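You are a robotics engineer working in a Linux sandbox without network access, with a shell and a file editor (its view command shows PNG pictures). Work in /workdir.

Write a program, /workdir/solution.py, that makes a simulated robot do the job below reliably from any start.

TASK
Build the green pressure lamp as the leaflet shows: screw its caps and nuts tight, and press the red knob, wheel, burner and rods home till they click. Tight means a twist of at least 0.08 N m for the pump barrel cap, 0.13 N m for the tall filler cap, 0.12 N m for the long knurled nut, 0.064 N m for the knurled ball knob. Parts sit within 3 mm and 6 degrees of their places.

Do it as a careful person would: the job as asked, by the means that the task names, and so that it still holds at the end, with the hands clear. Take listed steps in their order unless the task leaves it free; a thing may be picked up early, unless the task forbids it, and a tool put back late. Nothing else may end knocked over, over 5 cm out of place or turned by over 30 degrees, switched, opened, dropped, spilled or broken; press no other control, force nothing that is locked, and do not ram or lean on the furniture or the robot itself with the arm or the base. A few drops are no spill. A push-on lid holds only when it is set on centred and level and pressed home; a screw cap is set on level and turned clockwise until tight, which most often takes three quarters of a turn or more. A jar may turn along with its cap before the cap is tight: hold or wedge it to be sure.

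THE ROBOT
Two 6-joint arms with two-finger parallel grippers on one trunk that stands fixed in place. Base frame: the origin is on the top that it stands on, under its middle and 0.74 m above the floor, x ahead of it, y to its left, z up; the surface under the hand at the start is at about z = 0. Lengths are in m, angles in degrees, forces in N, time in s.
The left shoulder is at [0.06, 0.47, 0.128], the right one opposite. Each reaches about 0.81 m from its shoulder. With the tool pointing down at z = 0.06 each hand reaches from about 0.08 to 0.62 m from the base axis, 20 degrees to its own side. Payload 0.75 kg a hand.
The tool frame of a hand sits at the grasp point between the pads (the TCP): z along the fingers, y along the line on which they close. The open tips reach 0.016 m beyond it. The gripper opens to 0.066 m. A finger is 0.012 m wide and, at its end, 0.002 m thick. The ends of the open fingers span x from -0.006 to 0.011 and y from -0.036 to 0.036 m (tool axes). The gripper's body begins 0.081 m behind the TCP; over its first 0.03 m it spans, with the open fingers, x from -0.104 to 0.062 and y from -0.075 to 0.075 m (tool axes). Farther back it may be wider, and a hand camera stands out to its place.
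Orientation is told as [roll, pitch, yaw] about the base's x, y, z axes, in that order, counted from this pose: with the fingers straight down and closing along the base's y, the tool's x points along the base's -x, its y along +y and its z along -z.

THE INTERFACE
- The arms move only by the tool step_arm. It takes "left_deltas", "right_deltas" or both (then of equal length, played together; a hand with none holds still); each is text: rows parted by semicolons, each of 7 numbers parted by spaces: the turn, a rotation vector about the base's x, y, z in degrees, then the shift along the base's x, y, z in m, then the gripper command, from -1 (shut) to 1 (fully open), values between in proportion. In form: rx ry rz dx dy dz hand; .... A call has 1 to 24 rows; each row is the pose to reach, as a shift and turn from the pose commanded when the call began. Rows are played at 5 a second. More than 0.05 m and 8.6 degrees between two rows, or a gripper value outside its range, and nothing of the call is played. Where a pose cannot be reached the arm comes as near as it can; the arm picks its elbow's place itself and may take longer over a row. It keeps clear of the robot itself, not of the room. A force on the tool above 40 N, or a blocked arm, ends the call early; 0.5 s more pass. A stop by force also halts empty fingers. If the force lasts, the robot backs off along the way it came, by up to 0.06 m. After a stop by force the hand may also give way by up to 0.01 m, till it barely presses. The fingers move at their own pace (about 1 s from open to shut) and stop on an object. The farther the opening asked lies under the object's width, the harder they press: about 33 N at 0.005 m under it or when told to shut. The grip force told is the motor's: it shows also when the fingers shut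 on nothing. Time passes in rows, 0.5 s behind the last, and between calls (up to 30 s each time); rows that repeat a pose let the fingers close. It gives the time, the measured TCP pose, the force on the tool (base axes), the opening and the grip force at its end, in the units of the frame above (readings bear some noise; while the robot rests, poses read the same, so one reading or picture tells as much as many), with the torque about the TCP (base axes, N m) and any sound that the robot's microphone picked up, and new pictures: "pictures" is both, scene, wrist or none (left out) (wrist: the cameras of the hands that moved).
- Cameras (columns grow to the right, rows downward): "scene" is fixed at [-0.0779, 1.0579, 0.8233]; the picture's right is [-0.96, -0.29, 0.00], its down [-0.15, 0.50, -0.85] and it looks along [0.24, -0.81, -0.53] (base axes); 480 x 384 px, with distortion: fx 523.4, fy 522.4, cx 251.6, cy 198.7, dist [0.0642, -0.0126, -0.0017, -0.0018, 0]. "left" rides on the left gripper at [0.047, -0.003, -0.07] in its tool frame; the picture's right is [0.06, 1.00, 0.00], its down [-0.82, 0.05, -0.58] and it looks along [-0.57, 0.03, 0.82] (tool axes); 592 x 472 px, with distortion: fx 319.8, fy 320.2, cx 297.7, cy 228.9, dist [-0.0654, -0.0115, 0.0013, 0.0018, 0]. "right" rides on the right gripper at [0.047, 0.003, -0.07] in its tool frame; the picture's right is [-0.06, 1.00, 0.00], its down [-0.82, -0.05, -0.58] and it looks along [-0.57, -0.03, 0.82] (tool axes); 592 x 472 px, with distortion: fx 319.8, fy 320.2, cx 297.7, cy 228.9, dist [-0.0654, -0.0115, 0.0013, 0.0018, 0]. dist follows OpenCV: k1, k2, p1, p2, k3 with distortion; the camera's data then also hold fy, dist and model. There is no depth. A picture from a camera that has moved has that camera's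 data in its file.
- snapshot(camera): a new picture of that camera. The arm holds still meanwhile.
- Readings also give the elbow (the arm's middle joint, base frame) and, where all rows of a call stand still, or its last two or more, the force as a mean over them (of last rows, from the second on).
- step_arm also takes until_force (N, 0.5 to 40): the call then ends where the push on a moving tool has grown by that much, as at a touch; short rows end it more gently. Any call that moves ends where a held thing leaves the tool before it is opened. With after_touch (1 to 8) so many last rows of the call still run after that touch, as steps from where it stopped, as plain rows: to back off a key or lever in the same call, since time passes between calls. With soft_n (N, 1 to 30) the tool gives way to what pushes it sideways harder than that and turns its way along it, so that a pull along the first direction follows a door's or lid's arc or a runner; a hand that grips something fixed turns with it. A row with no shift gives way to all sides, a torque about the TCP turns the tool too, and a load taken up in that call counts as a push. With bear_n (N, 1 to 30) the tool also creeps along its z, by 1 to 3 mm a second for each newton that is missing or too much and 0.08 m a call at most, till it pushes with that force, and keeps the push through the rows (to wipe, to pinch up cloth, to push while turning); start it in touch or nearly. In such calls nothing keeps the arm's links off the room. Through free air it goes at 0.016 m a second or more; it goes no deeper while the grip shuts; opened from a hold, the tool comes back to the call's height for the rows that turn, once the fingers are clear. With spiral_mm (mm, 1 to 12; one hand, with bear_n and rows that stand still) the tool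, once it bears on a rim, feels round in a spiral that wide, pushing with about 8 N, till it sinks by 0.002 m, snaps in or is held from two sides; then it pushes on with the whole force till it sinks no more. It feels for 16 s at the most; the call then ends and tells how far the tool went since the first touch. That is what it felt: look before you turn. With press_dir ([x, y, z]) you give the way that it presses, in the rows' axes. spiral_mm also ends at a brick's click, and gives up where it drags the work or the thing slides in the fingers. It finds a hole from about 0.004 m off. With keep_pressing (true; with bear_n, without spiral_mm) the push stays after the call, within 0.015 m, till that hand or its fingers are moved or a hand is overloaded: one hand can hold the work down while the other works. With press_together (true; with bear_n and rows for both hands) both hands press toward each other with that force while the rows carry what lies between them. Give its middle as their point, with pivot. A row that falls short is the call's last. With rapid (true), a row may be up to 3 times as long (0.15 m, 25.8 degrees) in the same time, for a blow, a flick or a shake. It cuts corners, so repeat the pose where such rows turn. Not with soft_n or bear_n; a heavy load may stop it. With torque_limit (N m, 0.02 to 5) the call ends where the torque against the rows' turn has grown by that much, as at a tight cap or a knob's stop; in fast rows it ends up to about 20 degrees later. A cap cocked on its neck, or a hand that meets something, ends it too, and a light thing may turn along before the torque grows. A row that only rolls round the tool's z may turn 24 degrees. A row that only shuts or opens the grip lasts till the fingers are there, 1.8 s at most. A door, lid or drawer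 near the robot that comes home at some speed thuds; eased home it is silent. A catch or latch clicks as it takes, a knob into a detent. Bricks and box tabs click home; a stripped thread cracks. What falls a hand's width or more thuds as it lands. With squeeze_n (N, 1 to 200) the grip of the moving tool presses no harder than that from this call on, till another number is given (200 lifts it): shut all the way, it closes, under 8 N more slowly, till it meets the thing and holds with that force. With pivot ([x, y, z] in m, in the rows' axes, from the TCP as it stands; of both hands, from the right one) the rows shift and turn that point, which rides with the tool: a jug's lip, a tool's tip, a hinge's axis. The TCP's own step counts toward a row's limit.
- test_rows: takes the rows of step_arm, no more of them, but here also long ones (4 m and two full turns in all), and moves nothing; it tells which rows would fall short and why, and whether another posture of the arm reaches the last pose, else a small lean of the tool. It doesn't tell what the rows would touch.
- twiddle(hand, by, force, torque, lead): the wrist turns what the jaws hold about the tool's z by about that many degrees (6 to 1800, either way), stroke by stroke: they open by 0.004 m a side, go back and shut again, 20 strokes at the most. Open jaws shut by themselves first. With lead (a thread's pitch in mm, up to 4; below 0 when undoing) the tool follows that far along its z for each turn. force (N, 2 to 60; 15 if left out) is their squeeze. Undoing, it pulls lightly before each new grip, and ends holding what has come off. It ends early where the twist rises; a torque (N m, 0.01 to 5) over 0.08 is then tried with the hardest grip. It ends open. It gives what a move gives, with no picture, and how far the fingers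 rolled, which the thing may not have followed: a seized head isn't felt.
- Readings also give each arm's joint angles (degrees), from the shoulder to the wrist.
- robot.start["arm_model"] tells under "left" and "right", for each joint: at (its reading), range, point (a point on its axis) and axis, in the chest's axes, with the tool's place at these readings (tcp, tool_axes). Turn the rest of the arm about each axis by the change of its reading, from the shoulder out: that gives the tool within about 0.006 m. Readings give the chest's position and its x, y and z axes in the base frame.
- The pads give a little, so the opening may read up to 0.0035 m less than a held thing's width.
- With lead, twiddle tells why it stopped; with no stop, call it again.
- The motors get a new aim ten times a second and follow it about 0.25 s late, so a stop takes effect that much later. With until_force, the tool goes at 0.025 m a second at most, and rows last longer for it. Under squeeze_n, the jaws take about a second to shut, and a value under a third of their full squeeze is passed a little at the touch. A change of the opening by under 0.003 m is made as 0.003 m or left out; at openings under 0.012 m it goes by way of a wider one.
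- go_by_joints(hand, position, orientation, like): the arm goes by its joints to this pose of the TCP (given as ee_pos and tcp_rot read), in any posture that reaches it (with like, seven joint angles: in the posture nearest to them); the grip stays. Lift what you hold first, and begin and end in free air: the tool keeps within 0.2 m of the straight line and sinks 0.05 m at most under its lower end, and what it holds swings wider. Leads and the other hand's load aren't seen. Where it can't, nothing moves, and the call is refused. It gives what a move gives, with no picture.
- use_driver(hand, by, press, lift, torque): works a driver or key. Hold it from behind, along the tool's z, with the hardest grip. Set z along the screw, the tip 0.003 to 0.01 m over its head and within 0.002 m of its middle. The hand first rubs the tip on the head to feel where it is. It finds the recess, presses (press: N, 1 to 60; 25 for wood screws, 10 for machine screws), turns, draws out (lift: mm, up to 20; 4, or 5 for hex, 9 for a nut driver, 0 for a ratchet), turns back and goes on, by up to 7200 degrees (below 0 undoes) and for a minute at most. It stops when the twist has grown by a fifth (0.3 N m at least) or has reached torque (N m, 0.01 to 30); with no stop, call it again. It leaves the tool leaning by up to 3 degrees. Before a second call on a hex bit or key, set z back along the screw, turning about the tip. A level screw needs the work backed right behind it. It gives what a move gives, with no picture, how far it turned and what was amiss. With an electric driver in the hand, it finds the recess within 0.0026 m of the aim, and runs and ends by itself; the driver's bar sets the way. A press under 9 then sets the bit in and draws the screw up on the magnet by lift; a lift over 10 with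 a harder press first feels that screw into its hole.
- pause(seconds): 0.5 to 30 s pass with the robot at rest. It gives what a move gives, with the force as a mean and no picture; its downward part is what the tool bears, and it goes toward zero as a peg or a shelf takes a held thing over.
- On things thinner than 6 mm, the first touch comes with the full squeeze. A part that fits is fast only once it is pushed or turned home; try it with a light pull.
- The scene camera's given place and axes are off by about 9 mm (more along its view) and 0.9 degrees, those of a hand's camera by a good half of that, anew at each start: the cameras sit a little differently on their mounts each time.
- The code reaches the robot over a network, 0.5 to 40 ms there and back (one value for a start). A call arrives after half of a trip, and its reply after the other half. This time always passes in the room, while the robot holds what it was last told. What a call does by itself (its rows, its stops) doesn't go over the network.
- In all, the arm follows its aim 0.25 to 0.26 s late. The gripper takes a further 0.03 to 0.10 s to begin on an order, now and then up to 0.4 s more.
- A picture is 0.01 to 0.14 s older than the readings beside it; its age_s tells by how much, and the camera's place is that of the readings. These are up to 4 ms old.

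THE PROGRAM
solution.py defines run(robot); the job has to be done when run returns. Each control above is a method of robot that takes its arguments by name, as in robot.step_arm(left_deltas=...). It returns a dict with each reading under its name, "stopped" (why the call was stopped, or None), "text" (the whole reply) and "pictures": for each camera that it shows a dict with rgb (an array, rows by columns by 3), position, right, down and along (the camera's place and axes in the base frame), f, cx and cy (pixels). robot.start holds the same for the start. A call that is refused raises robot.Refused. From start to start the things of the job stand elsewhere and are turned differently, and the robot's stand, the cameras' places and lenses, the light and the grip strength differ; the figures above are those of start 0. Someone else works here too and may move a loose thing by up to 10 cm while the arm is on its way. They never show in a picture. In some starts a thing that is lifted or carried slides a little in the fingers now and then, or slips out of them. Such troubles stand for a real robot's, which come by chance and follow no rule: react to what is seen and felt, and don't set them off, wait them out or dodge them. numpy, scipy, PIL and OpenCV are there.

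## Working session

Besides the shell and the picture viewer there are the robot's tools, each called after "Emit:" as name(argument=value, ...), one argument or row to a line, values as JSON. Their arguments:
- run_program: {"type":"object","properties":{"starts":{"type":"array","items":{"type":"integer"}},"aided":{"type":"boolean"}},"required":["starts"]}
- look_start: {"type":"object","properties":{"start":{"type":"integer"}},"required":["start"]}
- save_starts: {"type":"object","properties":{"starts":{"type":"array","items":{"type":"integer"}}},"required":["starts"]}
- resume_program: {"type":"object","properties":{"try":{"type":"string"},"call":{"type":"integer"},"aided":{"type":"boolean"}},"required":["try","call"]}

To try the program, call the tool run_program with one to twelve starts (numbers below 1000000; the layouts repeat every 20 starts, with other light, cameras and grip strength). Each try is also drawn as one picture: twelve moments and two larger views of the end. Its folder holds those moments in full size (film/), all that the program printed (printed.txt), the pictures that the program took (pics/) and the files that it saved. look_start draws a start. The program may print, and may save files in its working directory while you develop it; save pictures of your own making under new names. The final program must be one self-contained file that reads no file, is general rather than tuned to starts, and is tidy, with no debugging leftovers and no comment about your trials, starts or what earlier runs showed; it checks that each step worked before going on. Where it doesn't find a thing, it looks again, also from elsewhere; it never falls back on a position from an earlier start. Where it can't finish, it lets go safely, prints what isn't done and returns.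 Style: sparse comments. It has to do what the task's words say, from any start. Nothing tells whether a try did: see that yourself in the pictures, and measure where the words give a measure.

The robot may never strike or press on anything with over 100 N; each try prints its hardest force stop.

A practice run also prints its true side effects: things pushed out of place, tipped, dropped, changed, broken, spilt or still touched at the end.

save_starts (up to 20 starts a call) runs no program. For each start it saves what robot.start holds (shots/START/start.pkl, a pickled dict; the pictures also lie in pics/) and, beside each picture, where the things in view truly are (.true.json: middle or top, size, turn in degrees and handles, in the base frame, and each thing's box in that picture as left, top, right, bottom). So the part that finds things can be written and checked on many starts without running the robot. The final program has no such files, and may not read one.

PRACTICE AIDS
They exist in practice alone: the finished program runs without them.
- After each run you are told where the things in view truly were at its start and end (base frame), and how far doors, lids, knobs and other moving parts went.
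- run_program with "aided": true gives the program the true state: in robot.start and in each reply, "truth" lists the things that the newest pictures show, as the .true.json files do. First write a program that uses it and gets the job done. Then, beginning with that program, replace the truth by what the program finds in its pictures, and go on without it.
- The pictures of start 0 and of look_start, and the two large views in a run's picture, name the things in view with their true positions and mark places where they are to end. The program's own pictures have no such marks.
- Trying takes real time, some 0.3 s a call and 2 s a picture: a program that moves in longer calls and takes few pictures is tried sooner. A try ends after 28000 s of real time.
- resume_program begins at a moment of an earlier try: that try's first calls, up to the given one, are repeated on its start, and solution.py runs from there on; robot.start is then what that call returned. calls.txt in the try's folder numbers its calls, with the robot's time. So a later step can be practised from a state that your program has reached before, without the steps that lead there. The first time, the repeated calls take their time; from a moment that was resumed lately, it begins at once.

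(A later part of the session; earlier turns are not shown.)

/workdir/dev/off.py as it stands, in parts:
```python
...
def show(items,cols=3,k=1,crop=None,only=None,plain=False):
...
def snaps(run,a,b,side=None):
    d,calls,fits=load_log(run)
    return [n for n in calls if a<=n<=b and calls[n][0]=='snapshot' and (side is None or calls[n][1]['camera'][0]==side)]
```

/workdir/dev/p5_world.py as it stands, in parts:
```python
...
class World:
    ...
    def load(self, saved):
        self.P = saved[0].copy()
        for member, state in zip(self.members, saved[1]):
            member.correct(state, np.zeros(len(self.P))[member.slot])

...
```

```bash
cd /workdir/dev; R=021 /tmp/seg 146 nut | sed -n '/^1136\/1098/,/^1240\//p' | grep -E " fit |observe" | cut -c1-170 | head -60; cat > /tmp/v.py <<'E'
from off import *
s=snaps('021_start146',1218,1222); print(s)
s2=snaps('021_start146',1408,1414); print(s2)
show([('021_start146',s+s2[:2])],cols=4,k=3,crop=('nut',(0,0,14),170),only=['nut'],plain=True)
E
OMP_NUM_THREADS=1 PYTHONPATH=$PYTHONPATH:. python /tmp/v.py; cat p6_find.py | sed -n 1,110p
```

```text
1136/1098   fit l1135r1136 12 0.48 [776, 872] cam 0.1 tank 1.3 plate 1.3 baffle 1.3 generator 1.3 plunger 0.9 knob 0.9 strainer 1.7 wheel 1.4 filler cap 1.7 pump cap 0.9 
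1136/1098   fit l1135r1136 12 0.48 [776, 871] cam 0.1 tank 1.4 plate 1.4 baffle 1.4 generator 1.5 plunger 1.0 knob 1.0 strainer 1.9 wheel 1.5 filler cap 1.8 pump cap 1.0 
1136/1098   fit l1135r1136 12 0.48 [776, 871] cam 0.1 tank 1.4 plate 1.4 baffle 1.4 generator 1.5 plunger 1.0 knob 1.0 strainer 1.9 wheel 1.5 filler cap 1.9 pump cap 1.0 
1136/1098   fit l1135 22 0.46 [1090] cam 0.2 
1136/1098   fit r1136 22 0.54 [995] cam 0.0 
1136/1098   fit l1135r1136 ['nut'] 0.50 [28, 143] cam 0.0 
1136/1098   fit l1135r1136 ['nut'] 0.49 [28, 143] cam 0.0 
1136/1098   fit l1135r1136 ['nut'] 0.50 [28, 143] cam 0.0 nut 0.6
1136/1098    observe nut True (-25.2 2.9 131.6|-0.9 0.8 -74.8) local (-26.9 0.3 119.2|-0.7 0.8 -79.1)
1148/1110   fit l1147r1148 12 0.24 [776, 872] cam 0.1 tank 0.7 plate 0.7 baffle 0.7 generator 0.8 plunger 0.6 knob 0.6 strainer 0.9 wheel 0.8 filler cap 0.9 pump cap 0.6 
1148/1110   fit l1147r1148 12 0.22 [776, 872] cam 0.0 tank 1.1 plate 1.1 baffle 1.1 generator 1.2 plunger 1.0 knob 1.0 strainer 1.3 wheel 1.2 filler cap 1.3 pump cap 1.0 
1148/1110   fit l1147r1148 12 0.39 [777, 868] cam 0.1 tank 2.9 plate 2.9 baffle 2.9 generator 2.0 plunger 5.9 knob 5.9 strainer 2.7 wheel 2.4 filler cap 2.6 pump cap 5.9 
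1148/1110   fit l1147 22 0.34 [1088] cam 0.0 tank 1.5 plate 1.5 baffle 1.5 generator 1.4 plunger 2.6 knob 2.6 strainer 0.7 wheel 1.4 filler cap 0.7 pump cap 2.6 collar 1.
1148/1110   fit l1147 12 0.40 [783] cam 0.2 tank 2.7 plate 2.9 baffle 2.8 generator 2.0 plunger 8.4 knob 8.4 strainer 5.1 wheel 4.6 filler cap 5.1 pump cap 8.5 collar 2.9
1148/1110   fit l1147 22 0.44 [1099] cam 0.3 
1148/1110   fit r1148 22 0.46 [983] cam 0.2 
1148/1110   fit l1147r1148 ['nut'] 0.51 [31, 139] cam 0.0 nut 0.8
1148/1110   fit l1147r1148 ['nut'] 0.52 [30, 136] cam 0.0 nut 1.1
1148/1110   fit l1147r1148 ['nut'] 0.53 [30, 136] cam 0.0 nut 1.2
1148/1110    observe nut True (-26.9 2.8 131.0|-0.9 0.9 -81.2) local (-26.7 -0.3 118.6|-0.8 0.8 -79.1)
1160/1124   fit l1159r1160 12 0.44 [784, 871] cam 0.1 tank 0.9 plate 0.9 baffle 0.9 generator 1.0 plunger 0.7 knob 0.7 strainer 1.2 wheel 1.0 filler cap 1.2 pump cap 0.7 
1160/1124   fit l1159r1160 12 0.44 [781, 870] cam 0.0 tank 1.0 plate 1.0 baffle 1.0 generator 1.0 plunger 0.8 knob 0.8 strainer 1.3 wheel 1.1 filler cap 1.3 pump cap 0.8 
1160/1124   fit l1159r1160 12 0.47 [776, 868] cam 0.0 tank 1.0 plate 1.0 baffle 1.0 generator 1.1 strainer 1.9 wheel 1.4 filler cap 1.9 collar 1.0 nut 1.1
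1160/1124   fit l1159 22 0.46 [1092] cam 0.1 
1160/1124   fit r1160 22 0.49 [1032] cam 0.1 
1160/1124   fit l1159r1160 ['nut'] 0.50 [27, 142] cam 0.0 
1160/1124   fit l1159r1160 ['nut'] 0.50 [27, 142] cam 0.0 
1160/1124   fit l1159r1160 ['nut'] 0.51 [27, 142] cam 0.0 nut 0.7
1160/1124    observe nut True (-28.0 2.6 130.9|-0.7 0.7 -80.8) local (-26.8 -0.5 118.6|-0.6 0.7 -79.1)
1172/1137   fit l1171r1172 12 0.45 [778, 872] cam 0.1 tank 1.1 plate 1.1 baffle 1.1 generator 1.2 plunger 0.6 knob 0.6 strainer 1.7 wheel 1.4 filler cap 1.7 pump cap 0.6 
1172/1137   fit l1171r1172 12 0.45 [778, 867] cam 0.0 tank 1.2 plate 1.2 baffle 1.2 generator 1.3 plunger 0.7 knob 0.7 strainer 1.8 wheel 1.5 filler cap 1.8 pump cap 0.7 
1172/1137   fit l1171r1172 12 0.45 [778, 867] cam 0.0 tank 1.2 plate 1.2 baffle 1.2 generator 1.3 plunger 0.7 knob 0.7 strainer 1.8 wheel 1.5 filler cap 1.8 pump cap 0.7 
1172/1137   fit l1171 22 0.47 [1093] cam 0.1 
1172/1137   fit r1172 22 0.49 [1030] cam 0.1 
1172/1137   fit l1171r1172 ['nut'] 0.48 [28, 137] cam 0.0 
1172/1137   fit l1171r1172 ['nut'] 0.47 [28, 137] cam 0.0 
1172/1137   fit l1171r1172 ['nut'] 0.47 [28, 137] cam 0.0 nut 0.7
1172/1137    observe nut True (-29.4 1.9 130.5|-0.9 0.6 -80.3) local (-26.8 -0.7 118.2|-0.8 0.5 -79.1)
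1184/1151   fit l1183r1184 12 0.34 [779, 872] cam 0.2 tank 1.9 plate 1.9 baffle 1.9 generator 2.1 plunger 1.2 knob 1.2 strainer 2.6 wheel 2.3 filler cap 2.6 pump cap 1.2 
1184/1151   fit l1183r1184 12 0.44 [768, 845] cam 0.0 tank 2.1 plate 2.1 baffle 2.1 generator 2.4 plunger 1.0 knob 1.0 strainer 3.4 wheel 3.0 filler cap 3.4 pump cap 1.0 
1184/1151   fit l1183r1184 12 0.44 [768, 844] cam 0.0 tank 2.1 plate 2.1 baffle 2.1 generator 2.5 plunger 1.0 knob 1.0 strainer 3.5 wheel 3.0 filler cap 3.5 pump cap 1.0 
1184/1151   fit l1183 22 0.46 [1080] cam 0.1 
1184/1151   fit r1184 22 0.49 [1013] cam 0.1 
1184/1151   fit l1183r1184 ['nut'] 0.51 [24, 146] cam 0.0 
1184/1151   fit l1183r1184 ['nut'] 0.51 [24, 146] cam 0.0 
1184/1151   fit l1183r1184 ['nut'] 0.51 [24, 146] cam 0.0 nut 0.6
1184/1151    observe nut True (-31.3 0.5 130.5|-0.5 0.5 -78.9) local (-26.9 -0.6 118.2|-0.4 0.5 -79.1)
1196/1164   fit l1195r1196 12 0.34 [777, 866] cam 0.1 tank 1.3 plate 1.3 baffle 1.3 generator 1.4 plunger 0.6 knob 0.6 strainer 2.1 wheel 1.7 filler cap 2.1 pump cap 0.6 
1196/1164   fit l1195r1196 12 0.44 [776, 856] cam 0.0 tank 1.4 plate 1.4 baffle 1.5 generator 1.6 plunger 0.5 knob 0.5 strainer 2.4 wheel 2.0 filler cap 2.4 pump cap 0.5 
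1196/1164   fit l1195r1196 12 0.44 [776, 856] cam 0.0 tank 1.5 plate 1.5 baffle 1.5 generator 1.6 plunger 0.6 knob 0.6 strainer 2.4 wheel 2.0 filler cap 2.4 pump cap 0.6 
1196/1164   fit l1195 22 0.46 [1078] cam 0.1 
1196/1164   fit r1196 22 0.49 [1027] cam 0.0 
1196/1164   fit l1195r1196 ['nut'] 0.47 [26, 143] cam 0.0 
1196/1164   fit l1195r1196 ['nut'] 0.46 [26, 143] cam 0.0 
1196/1164   fit l1195r1196 ['nut'] 0.53 [28, 142] cam 0.0 nut 2.5
1196/1164    observe nut True (-32.8 -0.5 130.3|-0.6 0.3 -77.9) local (-27.0 -0.7 117.9|-0.5 0.3 -79.1)
1222/1185   fit l1221r1222 12 0.48 [832, 783] cam 0.1 tank 0.6 plate 0.6 baffle 0.6 generator 1.1 plunger 1.2 knob 1.2 strainer 1.3 wheel 1.7 filler cap 1.3 pump cap 1.2 
1222/1185   fit l1221r1222 12 0.48 [832, 783] cam 0.0 tank 0.6 plate 0.6 baffle 0.6 generator 1.1 plunger 1.3 knob 1.3 strainer 1.3 wheel 1.7 filler cap 1.3 pump cap 1.3 
1222/1185   fit l1221r1222 12 0.48 [832, 782] cam 0.0 tank 0.6 plate 0.6 baffle 0.6 generator 1.2 plunger 1.3 knob 1.3 strainer 1.3 wheel 1.8 filler cap 1.3 pump cap 1.3 
1222/1185   fit l1221r1222 12 0.48 [832, 783] cam 0.0 
[1221, 1222]
[1409, 1410, 1413, 1414]


# ---------------------------------------------------------------- finding things

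class Chart:
    """A picture made ready for searching: undistorted maps of edges by direction, of colours and of what is hidden."""

    HALF = np.array([330, 264])
    COARSE = 4

    def __init__(self, view, known):
        self.view = view
        grid = np.stack(np.meshgrid(*[np.arange(-h, h, dtype=np.float32) for h in self.HALF]), -1)
        rgb = view.sample(view.rgb, grid)
        coarse = grid[2::self.COARSE, 2::self.COARSE]
        depth, stuff, _ = (v.reshape(coarse.shape[:2]) for v in cast(known + view.hands, view.T[:3, 3], view.rays(coarse.reshape(-1, 2))))
        blind = cv2.dilate((np.isin(stuff, (FINGER, BODY)) | ~view.within(coarse)).astype(np.uint8), np.ones((3, 3)))
        self.depth = np.pad(np.where(blind, 0, depth)[1:-1, 1:-1], 1)
        tones = rgb @ OPPONENT.T
        gx, gy = (cv2.Sobel(tones, -1, *d) / 4 for d in ((1, 0), (0, 1)))
        xx, xy, yy = (gx * gx).sum(2), (gx * gy).sum(2), (gy * gy).sum(2)
        power = (xx + yy) / (2 * cv2.blur(tones[..., 0], (5, 5)) + 80) ** 2
        strength, angle = power / (power + 0.06 ** 2), np.arctan2(2 * xy, xx - yy)
        self.edges = []
        for a in np.arange(8) * np.pi / 4:
            edge = cv2.dilate(strength * np.maximum(np.cos(angle - np.float32(a)), 0) ** 2, np.ones((3, 3)))
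            self.edges.append((100 * (cv2.blur(edge, (3, 3)) - 0.5 * cv2.blur(edge, (21, 21)))).astype(np.int8))
        self.edges = np.array(self.edges)
        tones = view.tones(cv2.blur(rgb, (3, 3)))
        self.colours = np.array([(100 * evidence(stuff, tones)).astype(np.int8) for stuff in range(ANY + 1)])

    def at(self, uv):
        u, v = (np.clip(uv[..., k] + self.HALF[k] + 0.5, 0, 2 * self.HALF[k] - 1).astype(np.int32) for k in (0, 1))
        return v, u

    def tint(self, stuff, P):
        """The evidence for the stuff at the points, 0 where they cannot be seen."""
        v, u = self.at(self.view.project(P))
        seen = self.depth[v // self.COARSE, u // self.COARSE] > norm(P - self.view.T[:3, 3], axis=-1) - 12 * MM
        return self.colours[stuff, v, u] * seen / 100

    def scores(self, thing, shifts, step=6.0, inset=2.5):
        """For each shift of the thing: the sums of edge and of colour evidence, and the number of points seen."""
        view = self.view
        edges = Edges(view, [thing], [thing], step, whole=True)
        P = edges.P.astype(np.float32) + shifts[:, None].astype(np.float32)
        uv = view.project(P)
        v, u = self.at(uv)
        seen = self.depth[v // self.COARSE, u // self.COARSE] > norm(P - view.T[:3, 3], axis=2) - 12 * MM
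        way = np.round(np.arctan2(*edges.normal.T[::-1]) / (np.pi / 8)).astype(int) % 8
        colour = 0
        for side, stuff, other in zip((-inset, inset), edges.stuff, edges.stuff[::-1]):
            there = self.at(uv + side * edges.normal)
            colour = colour + np.where(stuff == GREY, -0.5 * np.maximum(self.colours[(other, *there)], 0),
                                       self.colours[(stuff, *there)])
        return np.array([(self.edges[way, v, u] * seen).sum(1) / 100, (colour * seen).sum(1) / 100, seen.sum(1)])


def square(half, pitch):
    s = np.arange(-half, half + pitch / 2, pitch) * MM
    return np.array([(x, y, 0) for x in s for y in s])


def lock(world, view, half):
    """Finds the tank within half millimetres of where it is thought to be, and the board from there."""
    tank, arm = world.things['tank'], view.arm
    chart, shifts = Chart(view, []), square(half, 4)
    _, colour, seen = chart.scores(tank, shifts, 14.0, 7.0)
    shift = shifts[np.argmax(colour / (seen + 60))]
    middle = tank.T[:3, 3] + 0.06 * Z
    g = view.slopes((middle + shift)[None])[0]
    H = np.c_[g, np.cross(middle + shift, g)] @ -arm.camera_sway(len(world.P))
    world.update(H, g @ shift, 7 ** 2 * np.eye(2))


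def polish(thing, views, known, S):
    """Fits one part to several pictures; returns the share of its edges that matched, and their number."""
    start, hits = thing.local, np.zeros(0)
    for reach in (9, 4, 3):
        seen = [(view, Edges(view, [thing], [thing, *known, *view.hands], 3.5)) for view in views]
        seen = [(view, edges) for view, edges in seen if len(edges.P)]
        if not seen:
            return 0.0, 0
        centre = apply(thing.T, thing.cloud.mean(0))
        J = np.vstack([np.c_[e.push, np.cross(e.P - centre, e.push)] for _, e in seen])
        offsets, merit = (np.vstack(v) for v in zip(*[crossings(view, e, reach) for view, e in seen]))
        L = lever(centre - thing.T[:3, 3])
        z0 = np.linalg.solve(L, gap(thing.local, start))
        d, _, _, hits = match(J, offsets, merit, S, z0, explore(J, offsets, merit, S, reach) if reach > 4 else np.zeros(6))
        thing.local = nudge(thing.local, L @ d)
    return hits.mean(), len(hits)


def attitudes(part, fallen):
    """The turns in which a part may stand, or lie."""
    if part.name == 'burner':
        return [rot(Z * yaw) @ rot(Y * 72 * DEG) @ rot(Z * roll * DEG) for yaw in np.arange(40) * 9 * DEG
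                for roll in ((150, 180, 210, 0, 45, 90, 270, 315) if fallen else (150, 180, 210))]
    radius, height = np.ptp(part.cloud, axis=0)[1:] / (2, 1)
    n = int(np.clip(height / (0.8 * MM), 24, 60))
    lying = [rot(Z * yaw) @ rot(Y * 90 * DEG) for yaw in np.arange(n) * 2 * np.pi / n]
    if not fallen:
        return lying[:n // 2] if part.name == 'nut' else [np.eye(3)]
    standing = [rot(Z * yaw * DEG) @ R for R in (np.eye(3), rot(X * np.pi))[:2 - (part.name in REVERSIBLE)]
                for yaw in (range(0, 360, 30) if len(part.shapes) > 1 else (0,))]
    return standing * int(height < 5 * radius) + lying * int(height > 0.85 * radius and part.name != 'hood')


def candidates(part, charts, known, zone, fallen, extra=()):
    """The poses in the zone (two corners) that best explain the pictures, as (share, number, pose)."""
```

View /tmp/a.png

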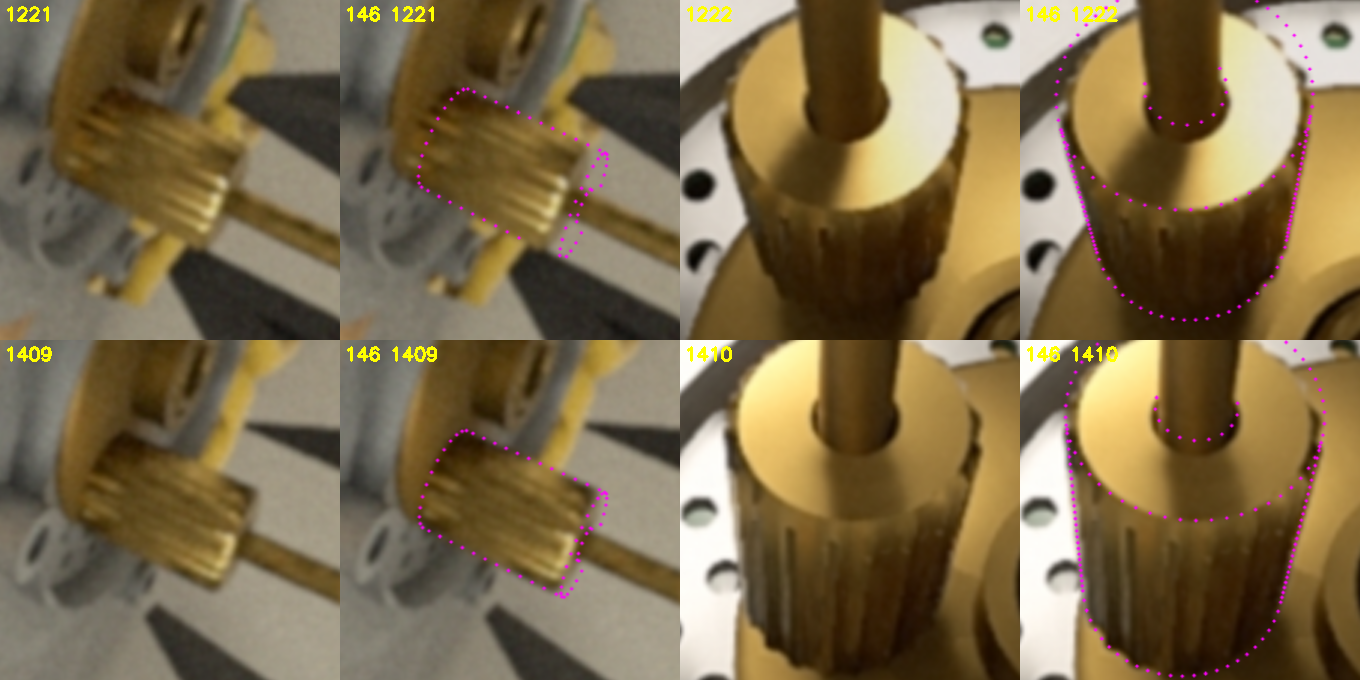

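```bash
cd /workdir/dev; cat p2_models.py; python - <<'E'
import json
p=json.load(open('params.json'));print({k:v for k,v in p.items() if k.startswith(('nu','nt'))})
E
cat p1_shapes.py; sed -n 110,207p p6_find.py
```

```text
# ---------------------------------------------------------------- the kit
# The board's frame: z = 0 on the table, the tank's seat at x = y = 0. A part's frame sits at its foot.

BOARD_TOP = 12.0
BOSSES = [(sx * $bo_d, sy * $bo_d) for sx, sy in ((1, -1), (-1, -1), (1, 1), (-1, 1))]
ROD_RACK = [(4, 385), (-29, 340), (-62, 385), (-95, 340)]
BURNER_RACK, STRAINER_RACK, PEG = (-5, -170), (-10, -375), (-85, -130)


def tube(outer, inner, top, x, y):
    return Lathe(BRASS, [(outer, 56), (outer, top), (inner, top, HOLE), (0, top)], (x, y, 0))


def can(stuff, radius, height, hole=0.0):
    return [Lathe(stuff, [(0, 0), (radius, 0), (radius, height), *[(hole, height, HOLE)] * (hole > 0), (0, height)])]


def bore(stuff, radius, height, x, y):
    return Lathe(stuff, [(radius, height), (radius, 0)], (x, y, 0))


SHAPES = {
    'board': [box(WOOD, $bx, 0, 11.5, BOARD_TOP, $bl, $bw),
              *holder(*BURNER_RACK, $bb_r), *holder(-10, -255, $gb_r), *holder(-10, -315, $pb_r),
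              *holder(*STRAINER_RACK, $sb_r), *[shape for at in ROD_RACK for shape in holder(*at, $rb_r)],
              Lathe(BLOCK, [($peg_r, 12), ($peg_r, $peg_z), (0, $peg_z)], (*PEG, 0)),
              *[box(BLOCK, *$cl_d * heading(a * DEG)[:2], 12, $cl_z, $cl_w, $cl_l, a) for a in (0, $cl_a, -$cl_a)],
              *[box(BLOCK, x, y + side * apart, 12, 22, length, $rail_w) for side in (-1, 1) for x, y, apart, length
                in ((110, 330, $rail_y, $rail_l), (110, 175, $rail_py, $rail_pl), (-55, 262, $rail_by, $rail_bl))]],
    'tank': [Lathe(GREEN, [($tR, 0), ($tR, $tz1), ($tR2, $tz2), ($tR3, $tz3), ($sR, $tz4), ($sR, $sz), (0, $sz)]),
             tube($ct_R, $ct_r, $ct_z, 0, 0), tube($st_R, $st_r, $st_z, -27, 0),
             tube($fn_R, $fn_r, $fn_z, 0, 58), tube($pn_R, $pn_r, $pn_z, 0, -58),
             Lathe(BRASS, [($v_R, 56), ($v_R, $v_z), ($v_r, $v_z, STEEL), ($v_r, $v_z2), (0, $v_z2)], (-58, 0, 0))],
    'plunger': [Lathe(ANY, [(0, 0), ($pg_R, 0), ($pg_R, $pg_c), ($pg_r, $pg_c, STEEL), ($pg_r, $pg_z0, BRASS),
                            ($pg_F, $pg_z0), ($pg_F, $pg_z1), ($pg_r, $pg_z1, STEEL), ($pg_r, $pg_h), (0, $pg_h)])],
    'pump cap': can(BRASS, $pc_R, $pc_h, $pc_r),
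    'knob': can(RED, $rk_R, $rk_h),
    'strainer': [Lathe(BRASS, [(0, 0), ($sn_b, 0), ($sn_b, $sn_z), ($sn_R, $sn_z), ($sn_R, $sn_h),
                               ($sn_r, $sn_h, ANY), (0, $sn_h)])],
    'wheel': can(DARK, $wh_R, $wh_h),
    'filler cap': can(BRASS, $fc_R, $fc_h),
    'collar': [Lathe(ANY, [($co_r, 0), ($co_R, 0), ($co_R, $co_h, STEEL), ($co_r, $co_h, ANY), ($co_r, 0)])],
    'plate': [Lathe(MATT, [($pl_c, 0), ($pl_R, 0), ($pl_R, $pl_t), ($pl_Ro, $pl_t), ($pl_Ro, $pl_h), ($pl_Ri, $pl_h),
                            ($pl_Ri, $pl_t), ($pl_c, $pl_t), ($pl_c, 0)], holes=[(-27, 0, $pl_s)]),
              bore(MATT, $pl_s, $pl_t, -27, 0),
              *[Lathe(MATT, [($bo_R, $pl_t), ($bo_R, $bo_h), ($bo_r, $bo_h, ANY), (0, $bo_h)], (*at, 0))
                for at in BOSSES]],
    'baffle': [Lathe(BRASS, [($bf_Ri, 0), ($bf_R, 0), ($bf_R, $bf_t), ($bf_Ro, $bf_z2), ($bf_Ro, $bf_h),
                             ($bf_Ri, $bf_h), ($bf_Ri, 0)], holes=[(-27, 0, $bf_s)]),
               bore(BRASS, $bf_s, $bf_z3, -27, 0)],
    'generator': [Lathe(BRASS, [(0, 0), ($ge_r, 0), ($ge_r, $ge_z0), ($ge_R, $ge_z0), ($ge_R, $ge_z1), ($ge_r, $ge_z1),
                                ($ge_r, $ge_z2), ($ge_t, $ge_h), (0, $ge_h)])],
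    'nut': [Lathe(BRASS, [(0, 0, HOLE), ($nu_b, 0, BRASS), ($nu_R, 0), ($nu_R, $nu_h), ($nu_r, $nu_h, HOLE), (0, $nu_h)])],
    'burner': [Lathe(BRASS, [(0, 0), ($bu_r0, 0), ($bu_r0, $bu_z0), ($bu_R, $bu_z0), ($bu_R, $bu_z1), ($bu_r, $bu_z1),
                             ($bu_r, $bu_zb + 2)]),
               Lathe(STEEL, [($bu_sr, $bu_zt - 2), ($bu_sr, $bu_h), (0, $bu_h)]),
               box(BRASS, $bu_x, 0, $bu_zb, $bu_zt, $bu_l, $bu_w),
               Lathe(BRASS, [(0, -$bu_ce), ($bu_cr, -$bu_ce), ($bu_cr, $bu_ce), (0, $bu_ce)], (0, 0, $bu_cz), Y),
               Lathe(BRASS, [(0, $bu_sz), ($bu_sR, $bu_sz), ($bu_sR, $bu_zb + 1)], (-27, 0, 0)),
               *[Lathe(WHITE, [(0, $bu_m0), (5, $bu_m1), ($bu_m2, $bu_m3), ($bu_mr, 56), ($bu_m4, 69), ($bu_m5, 75),
                               ($bu_cr, $bu_m6, BRASS), ($bu_cr, $bu_cz)], (0, side * $bu_cy, 0)) for side in (-1, 1)]],
    'rod': [Lathe(STEEL, [(0, 0), ($ro_r, 0), ($ro_r, $ro_zc), ($ro_R, $ro_z0), ($ro_R, $ro_z1), ($ro_r2, $ro_z1),
                          ($ro_r2, $ro_z2), ($ro_t, $ro_h), (0, $ro_h)])],
    'globe': [Lathe(GLASS, [($gl_r, 0), ($gl_R, 0), ($gl_R, $gl_h), ($gl_r, $gl_h), ($gl_r, 0)])],
    'ring': [Lathe(MATT, [($rg_Ri, 0), ($rg_R, 0), ($rg_R, $rg_t), ($rg_Ro, $rg_t), ($rg_Ro, $rg_h), ($rg_Ri, $rg_h),
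                           ($rg_Ri, 0)], holes=[(*at, $rg_r) for at in BOSSES]),
             *[bore(MATT, $rg_r, $rg_t, *at) for at in BOSSES]],
    'hood': [Lathe(GREEN, [(0, 0), ($hd_f, 0), ($hd_f, $hd_z0), ($hd_R, $hd_z0), ($hd_R, $hd_z1), ($hd_r1, $hd_z2), ($hd_r1, $hd_z3),
                           ($hd_r2, $hd_z3), ($hd_r2, $hd_z4), ($hd_r3, $hd_h), ($hd_r, $hd_h, HOLE), (0, $hd_h)])],
    'ball': [Lathe(BRASS, [(0, 0, HOLE), (3, 0, BRASS), ($ba_b, 0), ($ba_b, $ba_z0), ($ba_R0, $ba_z1), ($ba_R, $ba_z2), ($ba_R, $ba_z3),
                           ($ba_r, $ba_z4), (0, $ba_h)])],
}
PARTS = ('plunger', 'pump cap', 'knob', 'strainer', 'wheel', 'filler cap', 'collar', 'plate', 'baffle', 'generator',
         'nut', 'burner', 'rod 1', 'rod 2', 'rod 3', 'rod 4', 'globe', 'ring', 'hood', 'ball')
REVERSIBLE = ('collar', 'globe')
LARGE = ('collar', 'plate', 'baffle', 'burner', 'globe', 'ring', 'hood')
HOMES = {'plate': spot(110, 175, 22), 'ring': spot(110, 330, 22), 'baffle': spot(-55, 262, 22),
         'generator': spot(-10, -255, 16), 'plunger': spot(-10, -315, 12), 'strainer': spot(*STRAINER_RACK, 14),
         'burner': spot(*BURNER_RACK, 15), **{f'rod {k + 1}': spot(*at, 12) for k, at in enumerate(ROD_RACK)}}
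ZONES = {'collar': ((-140, 110), (30, 220)), 'globe': ((60, -240), (180, -20)), 'hood': ((60, -400), (180, -280)),
         'burner': ((-70, -215), (40, -105)),
         **dict.fromkeys(('pump cap', 'knob', 'strainer', 'wheel', 'filler cap', 'nut', 'ball'), ((-235, -410), (120, 20)))}


def finger(side):
    """One finger in the tool's axes, as if shut: its blade, and the shoulder and carriage behind that."""
    blade = [($f_xf, $f_y0, $f_z), ($f_xb, $f_y0, $f_z), ($f_xf, $f_t, $f_z), ($f_xb, $f_t, $f_z),
             ($f_xf2, $f_yb, -40), ($f_xf2, $f_yo, -40), ($f_xb2, $f_yb, -40), ($f_xb2, $f_yo, -40)]
    shoulder = itertools.product((-24, $f_sx), (7, $f_sy), ($f_sz, -82))
    return [Hull(FINGER, np.array(blade) * [1, side, 1]), Hull(FINGER, np.array(list(shoulder)) * [1, side, 1])]


FINGERS = {side: finger(side) for side in (-1, 1)}
HAND = [box(BODY, 0, 0, -112, -72, 50, 152), box(BODY, -64, 0, -150, -80, 82, 50),
        box(BODY, 44, 0, -98, -66, 38, 26), box(BODY, 0, 0, -235, -112, 66, 66)]
FOREARM = [box(BODY, 0, 0, -30, 320, 56, 70)]
{'nu_R': 10.3, 'nu_b': 6.0, 'nu_h': 30.0, 'nu_r': 3.3}

# ---------------------------------------------------------------- shapes (given in millimetres)

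GREY, WOOD, BLOCK, GREEN, BRASS, DARK, RED, STEEL, WHITE, GLASS, HOLE, FINGER, MATT, BODY, ANY = range(15)


class Lathe:
    """A surface of revolution. A third number in a (radius, height) pair sets the stuff from there on."""

    def __init__(self, stuff, profile, at=(0, 0, 0), axis=Z, holes=()):
        self.stuff = np.array([(stuff := p[2] if len(p) > 2 else stuff) for p in profile])
        self.r, self.z = np.array([p[:2] for p in profile], float).T * MM
        self.T = frame(np.array(at) * MM, swing(Z, unit(np.array(axis, float))))
        self.holes = np.array(holes, float).reshape(-1, 3) * MM
        self.dr, self.dz = np.diff(self.r), np.diff(self.z)
        bend = np.abs(wrap(np.diff(np.arctan2(self.dz, self.dr))))
        sharp = np.r_[True, (bend > 40 * DEG) | (np.diff(self.stuff[:-1]) != 0), True]
        self.rims = np.flatnonzero(sharp & (self.r > 0.5 * MM))
        self.folds = np.flatnonzero(~sharp)
        self.middle = apply(self.T, Z * (self.z.min() + self.z.max()) / 2)
        self.size = np.hypot(self.r.max(), np.ptp(self.z) / 2)

    def points(self, tags):
        k, a = tags.T
        r, z = (np.interp(k, np.arange(len(v)), v) for v in (self.r, self.z))
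        return apply(self.T, np.c_[r * np.cos(a), r * np.sin(a), z])

    def cloud(self, pitch):
        rings = [k + j / n for k, length in enumerate(np.hypot(self.dr, self.dz))
                 for n in [int(length / pitch + 0.999)] for j in range(n)] + [len(self.dr)]
        counts = 1 + (6.3 * np.interp(rings, np.arange(len(self.r)), self.r) / pitch + 0.5).astype(int)
        return self.points(np.array([(k, 2 * np.pi * j / n) for k, n in zip(rings, counts) for j in range(n)]))

    def edges(self, eye, pitch):
        """Tags and tangents of points on the rims and on the outline as seen from eye."""
        eye = apply(inv(self.T), eye)
        far, toward = np.hypot(eye[0], eye[1]) + 1e-9, np.arctan2(eye[1], eye[0])
        flat = np.abs(self.dz) < 1e-9
        graze = (self.r[:-1] * self.dz + (eye[2] - self.z[:-1]) * self.dr) / (far * np.where(flat, 1e-12, self.dz))
        graze = np.arccos(np.clip(graze, -1, 1))
        tags, ways = [np.zeros((0, 2))], [np.zeros((0, 3))]
        for k in (*self.rims, *self.folds):
            a = np.linspace(-np.pi, np.pi, max(10, int(6.3 * self.r[k] / pitch)), endpoint=False)
            if k in self.folds:
                facing = [(np.abs(a) < graze[j]) == (self.dz[j] > -1e-9) for j in (k - 1, k)]
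                a = a[facing[0] != facing[1]]
            a = a + toward
            tags.append(np.c_[np.full(len(a), k), a])
            ways.append(np.c_[-np.sin(a), np.cos(a), 0 * a])
        for k in np.flatnonzero((graze > 0) & (graze < np.pi)):
            n = int(np.hypot(self.dr[k], self.dz[k]) / pitch + 0.6)
            for a in (toward - graze[k], toward + graze[k]):
                tags.append(np.c_[k + (np.arange(n) + 0.5) / max(n, 1), np.full(n, a)])
                ways.append(np.tile(unit(self.dr[k] * heading(a) + self.dz[k] * Z), (n, 1)))
        return np.vstack(tags), np.vstack(ways) @ self.T[:3, :3].T

    def hit(self, eye, rays):
        o, d = apply(inv(self.T), eye), rays @ self.T[:3, :3]
        flat = np.abs(self.dz) < 1e-9
        slope = self.dr / np.where(flat, 1, self.dz)
        r0, dz = self.r[:-1] + slope * (o[2] - self.z[:-1]), d[:, 2:]
        across, ahead = 1 - dz ** 2, d[:, :2] @ o[:2, None]
        a, b = across - (slope * dz) ** 2, ahead - r0 * slope * dz
        with np.errstate(all='ignore'):
            root = np.sqrt(b * b - a * (o[:2] @ o[:2] - r0 ** 2))
            t = np.where(flat, (self.z[:-1] - o[2]) / dz, np.stack([(-b - root) / a, (-b + root) / a]))
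            r = np.sqrt(o[:2] @ o[:2] + 2 * t * ahead + t * t * across)
            s = np.where(flat, (r - self.r[:-1]) / self.dr, (o[2] + t * dz - self.z[:-1]) / self.dz)
            t = np.where((s >= 0) & (s <= 1) & (t > 0), t, np.inf)
            for x, y, radius in self.holes:
                t[np.hypot(o[0] + t * d[:, :1] - x, o[1] + t * d[:, 1:2] - y) < radius] = np.inf
        t = t.min(0)
        return t.min(1), self.stuff[t.argmin(1)]


class Hull:
    """A convex solid."""

    def __init__(self, stuff, corners):
        self.stuff, self.corners = np.array([stuff]), np.array(corners, float) * MM
        hull = ConvexHull(self.corners)
        planes, self.planes = hull.equations, np.unique(hull.equations.round(6), axis=0)
        self.lines = np.array([np.delete(hull.simplices[i], k) for i, k in np.ndindex(hull.neighbors.shape)
                               if i < hull.neighbors[i, k]
                               and planes[i, :3] @ planes[hull.neighbors[i, k], :3] < 0.95])
        self.middle = (self.corners.min(0) + self.corners.max(0)) / 2
        self.size = norm(self.corners - self.middle, axis=1).max()

    def points(self, tags):
        a, b = (self.corners[tags[:, k].astype(int)] for k in (0, 1))
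        return a + (b - a) * tags[:, 2:]

    def cloud(self, pitch):
        return np.vstack([self.corners, self.points(self.edges(None, pitch)[0])])

    def edges(self, eye, pitch):
        way = self.corners[self.lines[:, 1]] - self.corners[self.lines[:, 0]]
        n = np.clip(norm(way, axis=1) / pitch, 1, 70).astype(int)
        along = np.concatenate([(np.arange(k) + 0.5) / k for k in n])
        return np.c_[np.repeat(self.lines, n, 0), along], np.repeat(unit(way), n, 0)

    def hit(self, eye, rays):
        rate = rays @ self.planes[:, :3].T + 1e-12
        t = -(self.planes[:, :3] @ eye + self.planes[:, 3]) / rate
        enter, leave = np.where(rate < 0, t, 0).max(1), np.where(rate > 0, t, np.inf).min(1)
        return np.where((enter < leave) & (enter > 0), enter, np.inf), np.repeat(self.stuff, len(rays))


def box(stuff, x, y, z0, z1, length, width, yaw=0.0):
    corners = itertools.product((-length / 2, length / 2), (-width / 2, width / 2), (z0, z1))
    return Hull(stuff, np.array(list(corners)) @ rot(Z * yaw * DEG).T + [x, y, 0])


def holder(x, y, radius, side=32.0, top=26.0):
    """A wooden block with a socket in it."""
    return [box(BLOCK, x, y, 12, top, side, side), Lathe(ANY, [(radius, top + 0.05), (0, top + 0.05)], (x, y, 0))]

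    """The poses in the zone (two corners) that best explain the pictures, as (share, number, pose)."""
    low, high = np.array(zone, float) * MM
    counts = np.ceil((high - low) / 0.11).astype(int)
    size, clutter = (high - low) / counts, cKDTree(np.vstack([apply(t.T, t.cloud) for t in known[1:]]))
    grid = np.array(list(itertools.product(*[np.arange(-s / 2, s / 2 + 2 * MM, 3 * MM) for s in size], [0.0])))
    stuff, rough = part.shapes[0].stuff[-2 if part.name == 'hood' else 2], []
    for tile in np.ndindex(*counts):
        centre = np.r_[low + (np.array(tile) + 0.5) * size, 0]
        level, sky = floor(centre + grid), centre + 30 * Z
        top = np.maximum(30 - cast(known, sky, unit(grid - 30 * Z))[0], 0)
        ground = np.r_[(grid + level[:, None] * Z)[top < 0.06], (grid + top[:, None] * Z)[(top > 0.06) & fallen]]
        for R in attitudes(part, fallen):
            centre[2] = ((part.middle - part.cloud) @ R[2]).max()
            shifts = ground[clutter.query(centre + ground, distance_upper_bound=5 * MM)[0] > 5 * MM]
            if stuff in (BRASS, GREEN, RED, DARK):
                marks = (centre + shifts)[:, None] + min(4 * MM, centre[2] / 3) * np.array([X, -X, Y, -Y])
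                shifts = shifts[sum(chart.tint(stuff, marks).mean(1) for chart in charts) > 0.3]
            if len(shifts):
                thing = part.at(frame(centre - R @ part.middle, R))
                edge, colour, seen = sum(chart.scores(thing, shifts) for chart in charts)
                score = (edge + 0.25 * colour) / (seen + 0.3 * seen.max() + 20)
                for _ in range(3):
                    k = score.argmax()
                    rough.append((score[k], centre + shifts[k], shifted(thing.local, shifts[k])))
                    score[norm(shifts - shifts[k], axis=1) < 15 * MM] = -9
    chosen = []
    for score, place, T in sorted(rough, key=lambda r: -r[0]):
        near = [other for at, other in chosen if norm(place - at) < 10 * MM]
        new = all(T[:3, 2] @ other[:3, 2] < 0.8 for other in near) and len(near) < 1 + 2 * fallen
        if len(chosen) < 5 + 9 * fallen and score > 0 and new:
            chosen.append((place, T))
    loose = spread([3, 3, 2 + 2 * fallen], 10 if part.name == 'burner' else [3 + 3 * fallen, 3 + 3 * fallen, 8])
    ghosts = [part.at(T) for T in (*extra, *[T for _, T in chosen])]
    return [(*polish(ghost, [chart.view for chart in charts], known, loose), ghost.local) for ghost in ghosts]


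def enough(part):
    """The share of a part's edges that has to match. Any straight edge looks much like a thin part that lies."""
    if part.name in LARGE:
        return 0.33 if part.name == 'burner' else 0.45
    return 0.55 if part.sizes.max() > 30 * MM and abs(part.T[2, 2]) < 0.3 else 0.45


def find(world, zones, views, fallen=False, extra=()):
    """Enters the parts that the pictures show in their zones; the best match has first claim to a spot."""
    known, options = list(world.things.values()), []
    charts = [Chart(view, known) for view in views if view.placed]
    for name, zone in zones.items() if charts else ():
        middle = np.r_[np.mean(zone, 0) * MM, 0]
        near = sorted(charts, key=lambda chart: norm(chart.view.T[:3, 3] + 0.2 * chart.view.T[:3, 2] - middle))
        likely = [*extra, HOMES[name]] if name in HOMES else extra
        for share, count, T in candidates(world.kit[name], near[:4 if name in LARGE or fallen else 9], known, zone,
                                          fallen, likely):
            merit = share * count / (count + 6) - enough(world.kit[name].at(T))
            options.append((merit + 0.015 * (T[2, 2] - 1) * fallen, name, T))
    say('  find', ' '.join('%s %.2f %s' % (name, merit, pose(T)) for merit, name, T in sorted(options, key=lambda o: -o[0])[:3]))  #D
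    for merit, name, T in sorted(options, key=lambda option: -option[0]):
        others = cKDTree(np.vstack([apply(t.T, t.cloud) for t in world.things.values()][1:]))
        crowded = (others.query(apply(T, world.kit[name].outline))[0] < 3 * MM).mean() > (0.5 if fallen else 0.2)
        if merit > 0 and name not in world.things and not crowded:
            world.put(name, T, spread(1, 3))


def track(views, part, near, far):
    """Fits one part to pictures. It is taken to have moved far only where that explains them clearly better.
    Returns whether it was seen."""
    world, need = views[0].arm.world, enough(part)
    before = world.save()
    best, most = before, max(need - 0.15, 0.26)
    for cov, handicap in ((near, 0.0), (0.2 * far, 0.08), (far, 0.13)):
        world.load(before)
        world.blur(part, cov)
        share = world.fit(views, world.stack(part)) - handicap
        if share > most:
            best, most = world.save(), share
        if most > need + 0.15:
            break
    world.load(best)
    return best is not before


def spin(views, part, limit):
    """Turns a part about its axis, with all that stands on it, to where it clearly best matches the pictures.
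    Gives the angle."""
    world, start, scores = views[0].arm.world, part.local, {}
    for angle in range(-limit, limit + 1, 2):
        part.local, hits = start @ spot(0, 0, 0, angle), []
        for view in views:
            edges = Edges(view, world.stack(part), [*world.things.values(), *view.hands], 4.0)
            turning = np.abs((np.cross(part.T[:3, 2], edges.P - part.T[:3, 3]) * edges.push).sum(1)) > 0.15 / DEG
            if turning.any():
                offsets, merit = crossings(view, edges, 4)
                hits += list((merit * np.exp(-0.5 * (offsets / 1.5) ** 2)).max(1)[turning])
        scores[angle] = sum(hits) / (len(hits) + 15) + 0.06 * (angle == 0)
    best = max(scores, key=scores.get)
    part.local = start @ spot(0, 0, 0, best)
    say('   spin', part.name, best, '%.2f at0 %.2f' % (max(scores.values()), scores[0] - 0.06))  #D
    return best
```

```bash
cd /workdir/dev; cat p3_view.py; cat build.py
```

```text
# ---------------------------------------------------------------- pictures

class Thing:
    """A rigid body. Its pose is kept in the frame of what carries it: the board, a part or a hand."""

    def __init__(self, name, shapes, local=None, parent=None):
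        self.name, self.shapes, self.parent, self.slot = name, shapes, parent, None
        self.local, self.firm = np.eye(4) if local is None else local, True
        self.middles = np.array([s.middle for s in shapes])
        self.sizes = np.array([s.size for s in shapes])
        self.cloud = np.vstack([s.cloud(5 * MM) for s in shapes])
        self.middle = (self.cloud.min(0) + self.cloud.max(0)) / 2 * Z
        self.outline = self.cloud[np.unique(np.round(self.cloud / (9 * MM)), axis=0, return_index=True)[1]]

    @property
    def T(self):
        return self.local if self.parent is None else self.parent.T @ self.local

    def at(self, T):
        """A copy that stands free at the pose T."""
        twin = copy.copy(self)
        twin.local, twin.parent, twin.slot = T, None, None
        return twin

    def state(self):
        return self.local

    def correct(self, state, d):
        self.local = nudge(state, d)

    def sway(self, n):
        """How the thing moves in the board's frame as the filter's n numbers change."""
        A = np.zeros((6, n)) if self.parent is None else self.parent.sway(n)
        if self.slot is not None:
            A[:, self.slot] = carry(np.eye(4) if self.parent is None else self.parent.T) @ lever(self.local[:3, 3])
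        return A


def cast(things, eye, rays, through=(GLASS,)):
    """Distance, stuff and owner of what each ray meets first."""
    depth, stuff, owner = np.full(len(rays), np.inf), np.full(len(rays), GREY), np.full(len(rays), -1)
    for i, thing in enumerate(things):
        T = thing.T
        o, d = apply(inv(T), eye), rays @ T[:3, :3]
        to = thing.middles - o
        along = to @ d.T
        near = ((to * to).sum(1) - thing.sizes ** 2)[:, None] < along * np.maximum(along, 0)
        for shape, mask in zip(thing.shapes, near):
            k = np.flatnonzero(mask)
            if len(k) and shape.stuff[0] not in through:
                t, m = shape.hit(o, d[k])
                front = t < depth[k]
                depth[k[front]], stuff[k[front]], owner[k[front]] = t[front], m[front], i
    return depth, stuff, owner


def ramp(value, no, yes):
    return np.clip((value - no) * (2 / (yes - no)) - 1, -1, 1)


def evidence(stuff, tone):
    """From -1 to 1, how well tones (light, red and blue, against those of the board) suit the stuff."""
    light, red, blue = np.moveaxis(tone, -1, 0)
    if stuff == GREEN:
        return ramp(red, -0.25, -0.42)
    if stuff == BRASS:
        shine = np.minimum.reduce([ramp(light, 0, 0.2), ramp(red, -0.03, -0.09), ramp(blue + 1.2 * red, 0.1, -0.15)])
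        return np.minimum(np.maximum(ramp(blue, -0.1, -0.27), shine), ramp(red, -0.75, -0.5))
    if stuff == RED:
        return ramp(red, 0.3, 0.55)
    if stuff in (DARK, FINGER):
        return np.minimum.reduce([ramp(light, -0.45, -0.75), ramp(blue, 0.03, 0.18), ramp(np.abs(red), 0.5, 0.35)])
    if stuff == WHITE:
        return np.minimum(ramp(light, -0.3, 0), ramp(blue, 0.1, 0.27))
    if stuff == MATT:
        return np.minimum(ramp(light, -1.1, -0.8), ramp(blue, 0.08, 0.24))
    if stuff == HOLE:
        return ramp(light, -0.7, -1.3)
    return np.zeros_like(light)


class View:
    """One picture. Points in it are given in ideal pixels: undistorted, from the optical axis."""

    def __init__(self, picture, T, wood):
        self.T = T
        self.f, self.fy = picture['f'], picture.get('fy', picture['f'])
        self.centre = picture['cx'], picture['cy']
        self.dist = np.array(picture.get('dist', np.zeros(5)), float).tolist()
        self.rgb = cv2.GaussianBlur(np.asarray(picture['rgb'], np.float32), (0, 0), 0.6)
        self.wood = np.zeros(3, np.float32)
        tones = self.tones(self.rgb[::4, ::4]).reshape(-1, 3)
        tones = tones[(np.abs(tones - wood) < (0.5, 0.12, 0.13)).all(1)]
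        self.wood = np.float32(wood) if len(tones) < 500 else np.median(tones, 0)

    def tones(self, rgb):
        return np.log(rgb + 6) @ np.float32([[1 / 3, 1, 0], [1 / 3, -1, -1], [1 / 3, 0, 1]]) - self.wood

    def pixels(self, uv):
        x, y = (np.asarray(uv[..., k] / self.f, np.float32).clip(-1.3, 1.3) for k in (0, 1))
        k1, k2, p1, p2, k3 = self.dist
        s = x * x + y * y
        radial = 1 + s * (k1 + s * (k2 + s * k3))
        return (self.centre[0] + self.f * (x * radial + 2 * p1 * x * y + p2 * (s + 2 * x * x)),
                self.centre[1] + self.fy * (y * radial + 2 * p2 * x * y + p1 * (s + 2 * y * y)))

    def sample(self, image, uv):
        return cv2.remap(image, *self.pixels(uv), cv2.INTER_LINEAR, borderMode=cv2.BORDER_REPLICATE)

    def within(self, uv, margin=4):
        u, v = self.pixels(uv)
        h, w = self.rgb.shape[:2]
        return (u > margin) & (u < w - 1 - margin) & (v > margin) & (v < h - 1 - margin)

    def project(self, P):
        c = (P - self.T[:3, 3]) @ self.T[:3, :3]
        return self.f * c[..., :2] / np.maximum(c[..., 2:], 1e-4)

    def rays(self, uv):
        return unit(np.c_[uv, np.full(len(uv), self.f)]) @ self.T[:3, :3].T

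    def slopes(self, P):
        """How the pixels of the points change as the points move: (n, 2, 3)."""
        c = (P - self.T[:3, 3]) @ self.T[:3, :3]
        J = np.zeros((len(P), 2, 3))
        J[:, 0, 0] = J[:, 1, 1] = 1
        J[:, :, 2] = -c[:, :2] / c[:, 2:]
        return self.f / c[:, 2, None, None] * J @ self.T[:3, :3].T


class Edges:
    """The points of the things' edges that a view should show, with the stuff on their two sides."""

    def __init__(self, view, things, scene, step=5.0, whole=False):
        eye = view.T[:3, 3]
        P, ways, owner, kind = [np.zeros((0, 3))], [np.zeros((0, 3))], [[]], [[]]
        self.source = []
        for i, thing in enumerate(things):
            T = thing.T
            local, to = apply(inv(T), eye), apply(T, thing.middles) - eye
            far = norm(to, axis=1)
            for shape, d, ahead in zip(thing.shapes, far, to @ view.T[:3, 2]):
                if whole or ahead + shape.size > 0.6 * (d - shape.size):
                    tags, way = shape.edges(local, step * max(d, 0.06) / view.f)
                    self.source.append((thing, shape, tags))
                    P.append(apply(T, shape.points(tags)))
                    ways.append(way @ T[:3, :3].T)
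                    owner.append(np.full(len(tags), i))
                    kind.append(np.full(len(tags), shape.stuff[0]))
        P, ways, owner, kind = np.vstack(P), np.vstack(ways), np.concatenate(owner), np.concatenate(kind)
        k = np.flatnonzero((whole | view.within(view.project(P))) & ((P - eye) @ view.T[:3, 2] > 0.02))
        k = k[cast(scene, eye, unit(P[k] - eye))[0] > norm(P[k] - eye, axis=1) - 0.8 * MM]
        uv, tangent = view.project(P[k]), unit(np.einsum('nij,nj->ni', view.slopes(P[k]), ways[k]))
        normal = tangent[:, ::-1] * [1, -1]
        depth, stuff, _ = (v.reshape(2, -1) for v in cast(scene, eye, view.rays(np.r_[uv - 1.6 * normal, uv + 1.6 * normal])))
        keep = ((stuff == FINGER).any(0) == (kind[k] == FINGER)) & ~np.isin(stuff, (FINGER, DARK, BODY)).all(0)
        self.index = k[keep]
        self.P, self.owner = P[self.index], owner[self.index].astype(int)
        self.uv, self.normal, self.stuff = uv[keep], normal[keep], stuff[:, keep]
        self.push = np.einsum('ni,nij->nj', self.normal, view.slopes(self.P))


OPPONENT = np.array([[0.33, 0.34, 0.33], [1.1, -1.1, 0], [0.5, 0.5, -1.0]], np.float32)


def crossings(view, edges, reach, count=3):
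    """Offsets along the normals at which the picture has edges, and how well each suits."""
    s = np.arange(-reach - 2, reach + 3.0)
    rgb = view.sample(view.rgb, edges.uv[:, None] + s[:, None] * edges.normal[:, None])
    line, tones = rgb @ OPPONENT.T, view.tones(rgb)
    step = norm(line[:, 2:] - line[:, :-2], axis=2)
    a, b, c = step[:, :-2], step[:, 1:-1], step[:, 2:]
    contrast = b / (line[:, :-4, 0] + line[:, 4:, 0] + 80)
    merit = ((b >= a) & (b > c)) * contrast ** 2 / (contrast ** 2 + 0.06 ** 2)
    for stuff in set(edges.stuff.ravel()) & {GREEN, BRASS, RED, DARK, FINGER, MATT}:
        for own, other, near, far in ((0, 1, np.s_[:-4], np.s_[4:]), (1, 0, np.s_[4:], np.s_[:-4])):
            k = np.flatnonzero(edges.stuff[own] == stuff)
            suits = evidence(stuff, tones[k])
            alone = np.isin(edges.stuff[other, k], (GREY, WOOD))[:, None]
            merit[k] *= (1 + 0.75 * np.minimum(suits[:, near], 0)) * (1 - 0.5 * alone * np.maximum(suits[:, far], 0))
    offset = s[2:-2] + 0.5 * (a - c) / np.minimum(a - 2 * b + c, -1e-6)
    best = np.argsort(-merit * (1 - 0.5 * np.abs(s[2:-2]) / reach), 1)[:, :count]
    merit = np.take_along_axis(merit, best, 1)
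    return np.where(merit > 0, np.take_along_axis(offset, best, 1), 0), merit
import re,json,glob,sys
D='/workdir/dev/'
def fill(s,P,nd=1): return re.sub(r'\$(\w+)',lambda m:('%g'%round(P[m[1]],nd)) if nd<4 else repr(float(P[m[1]])),s)
def source(upto='pz',dev=True):
    P=json.load(open(D+'params.json'))
    s=''.join(fill(open(f).read(),P) for f in sorted(glob.glob(D+'p[0-9a-z]_*.py')) if f[len(D):][:2]<=upto)
    return s if dev else ''.join(l for l in s.splitlines(True) if not l.rstrip().endswith('#D'))
if __name__=='__main__':
    s=source(dev=len(sys.argv)>1)
    for f in sys.argv[1:]: s+='\n\n'+open(D+f).read()
    compile(s,'solution.py','exec');open('/workdir/solution.py','w').write(s);print(len(s.split('\n')),'lines')
```

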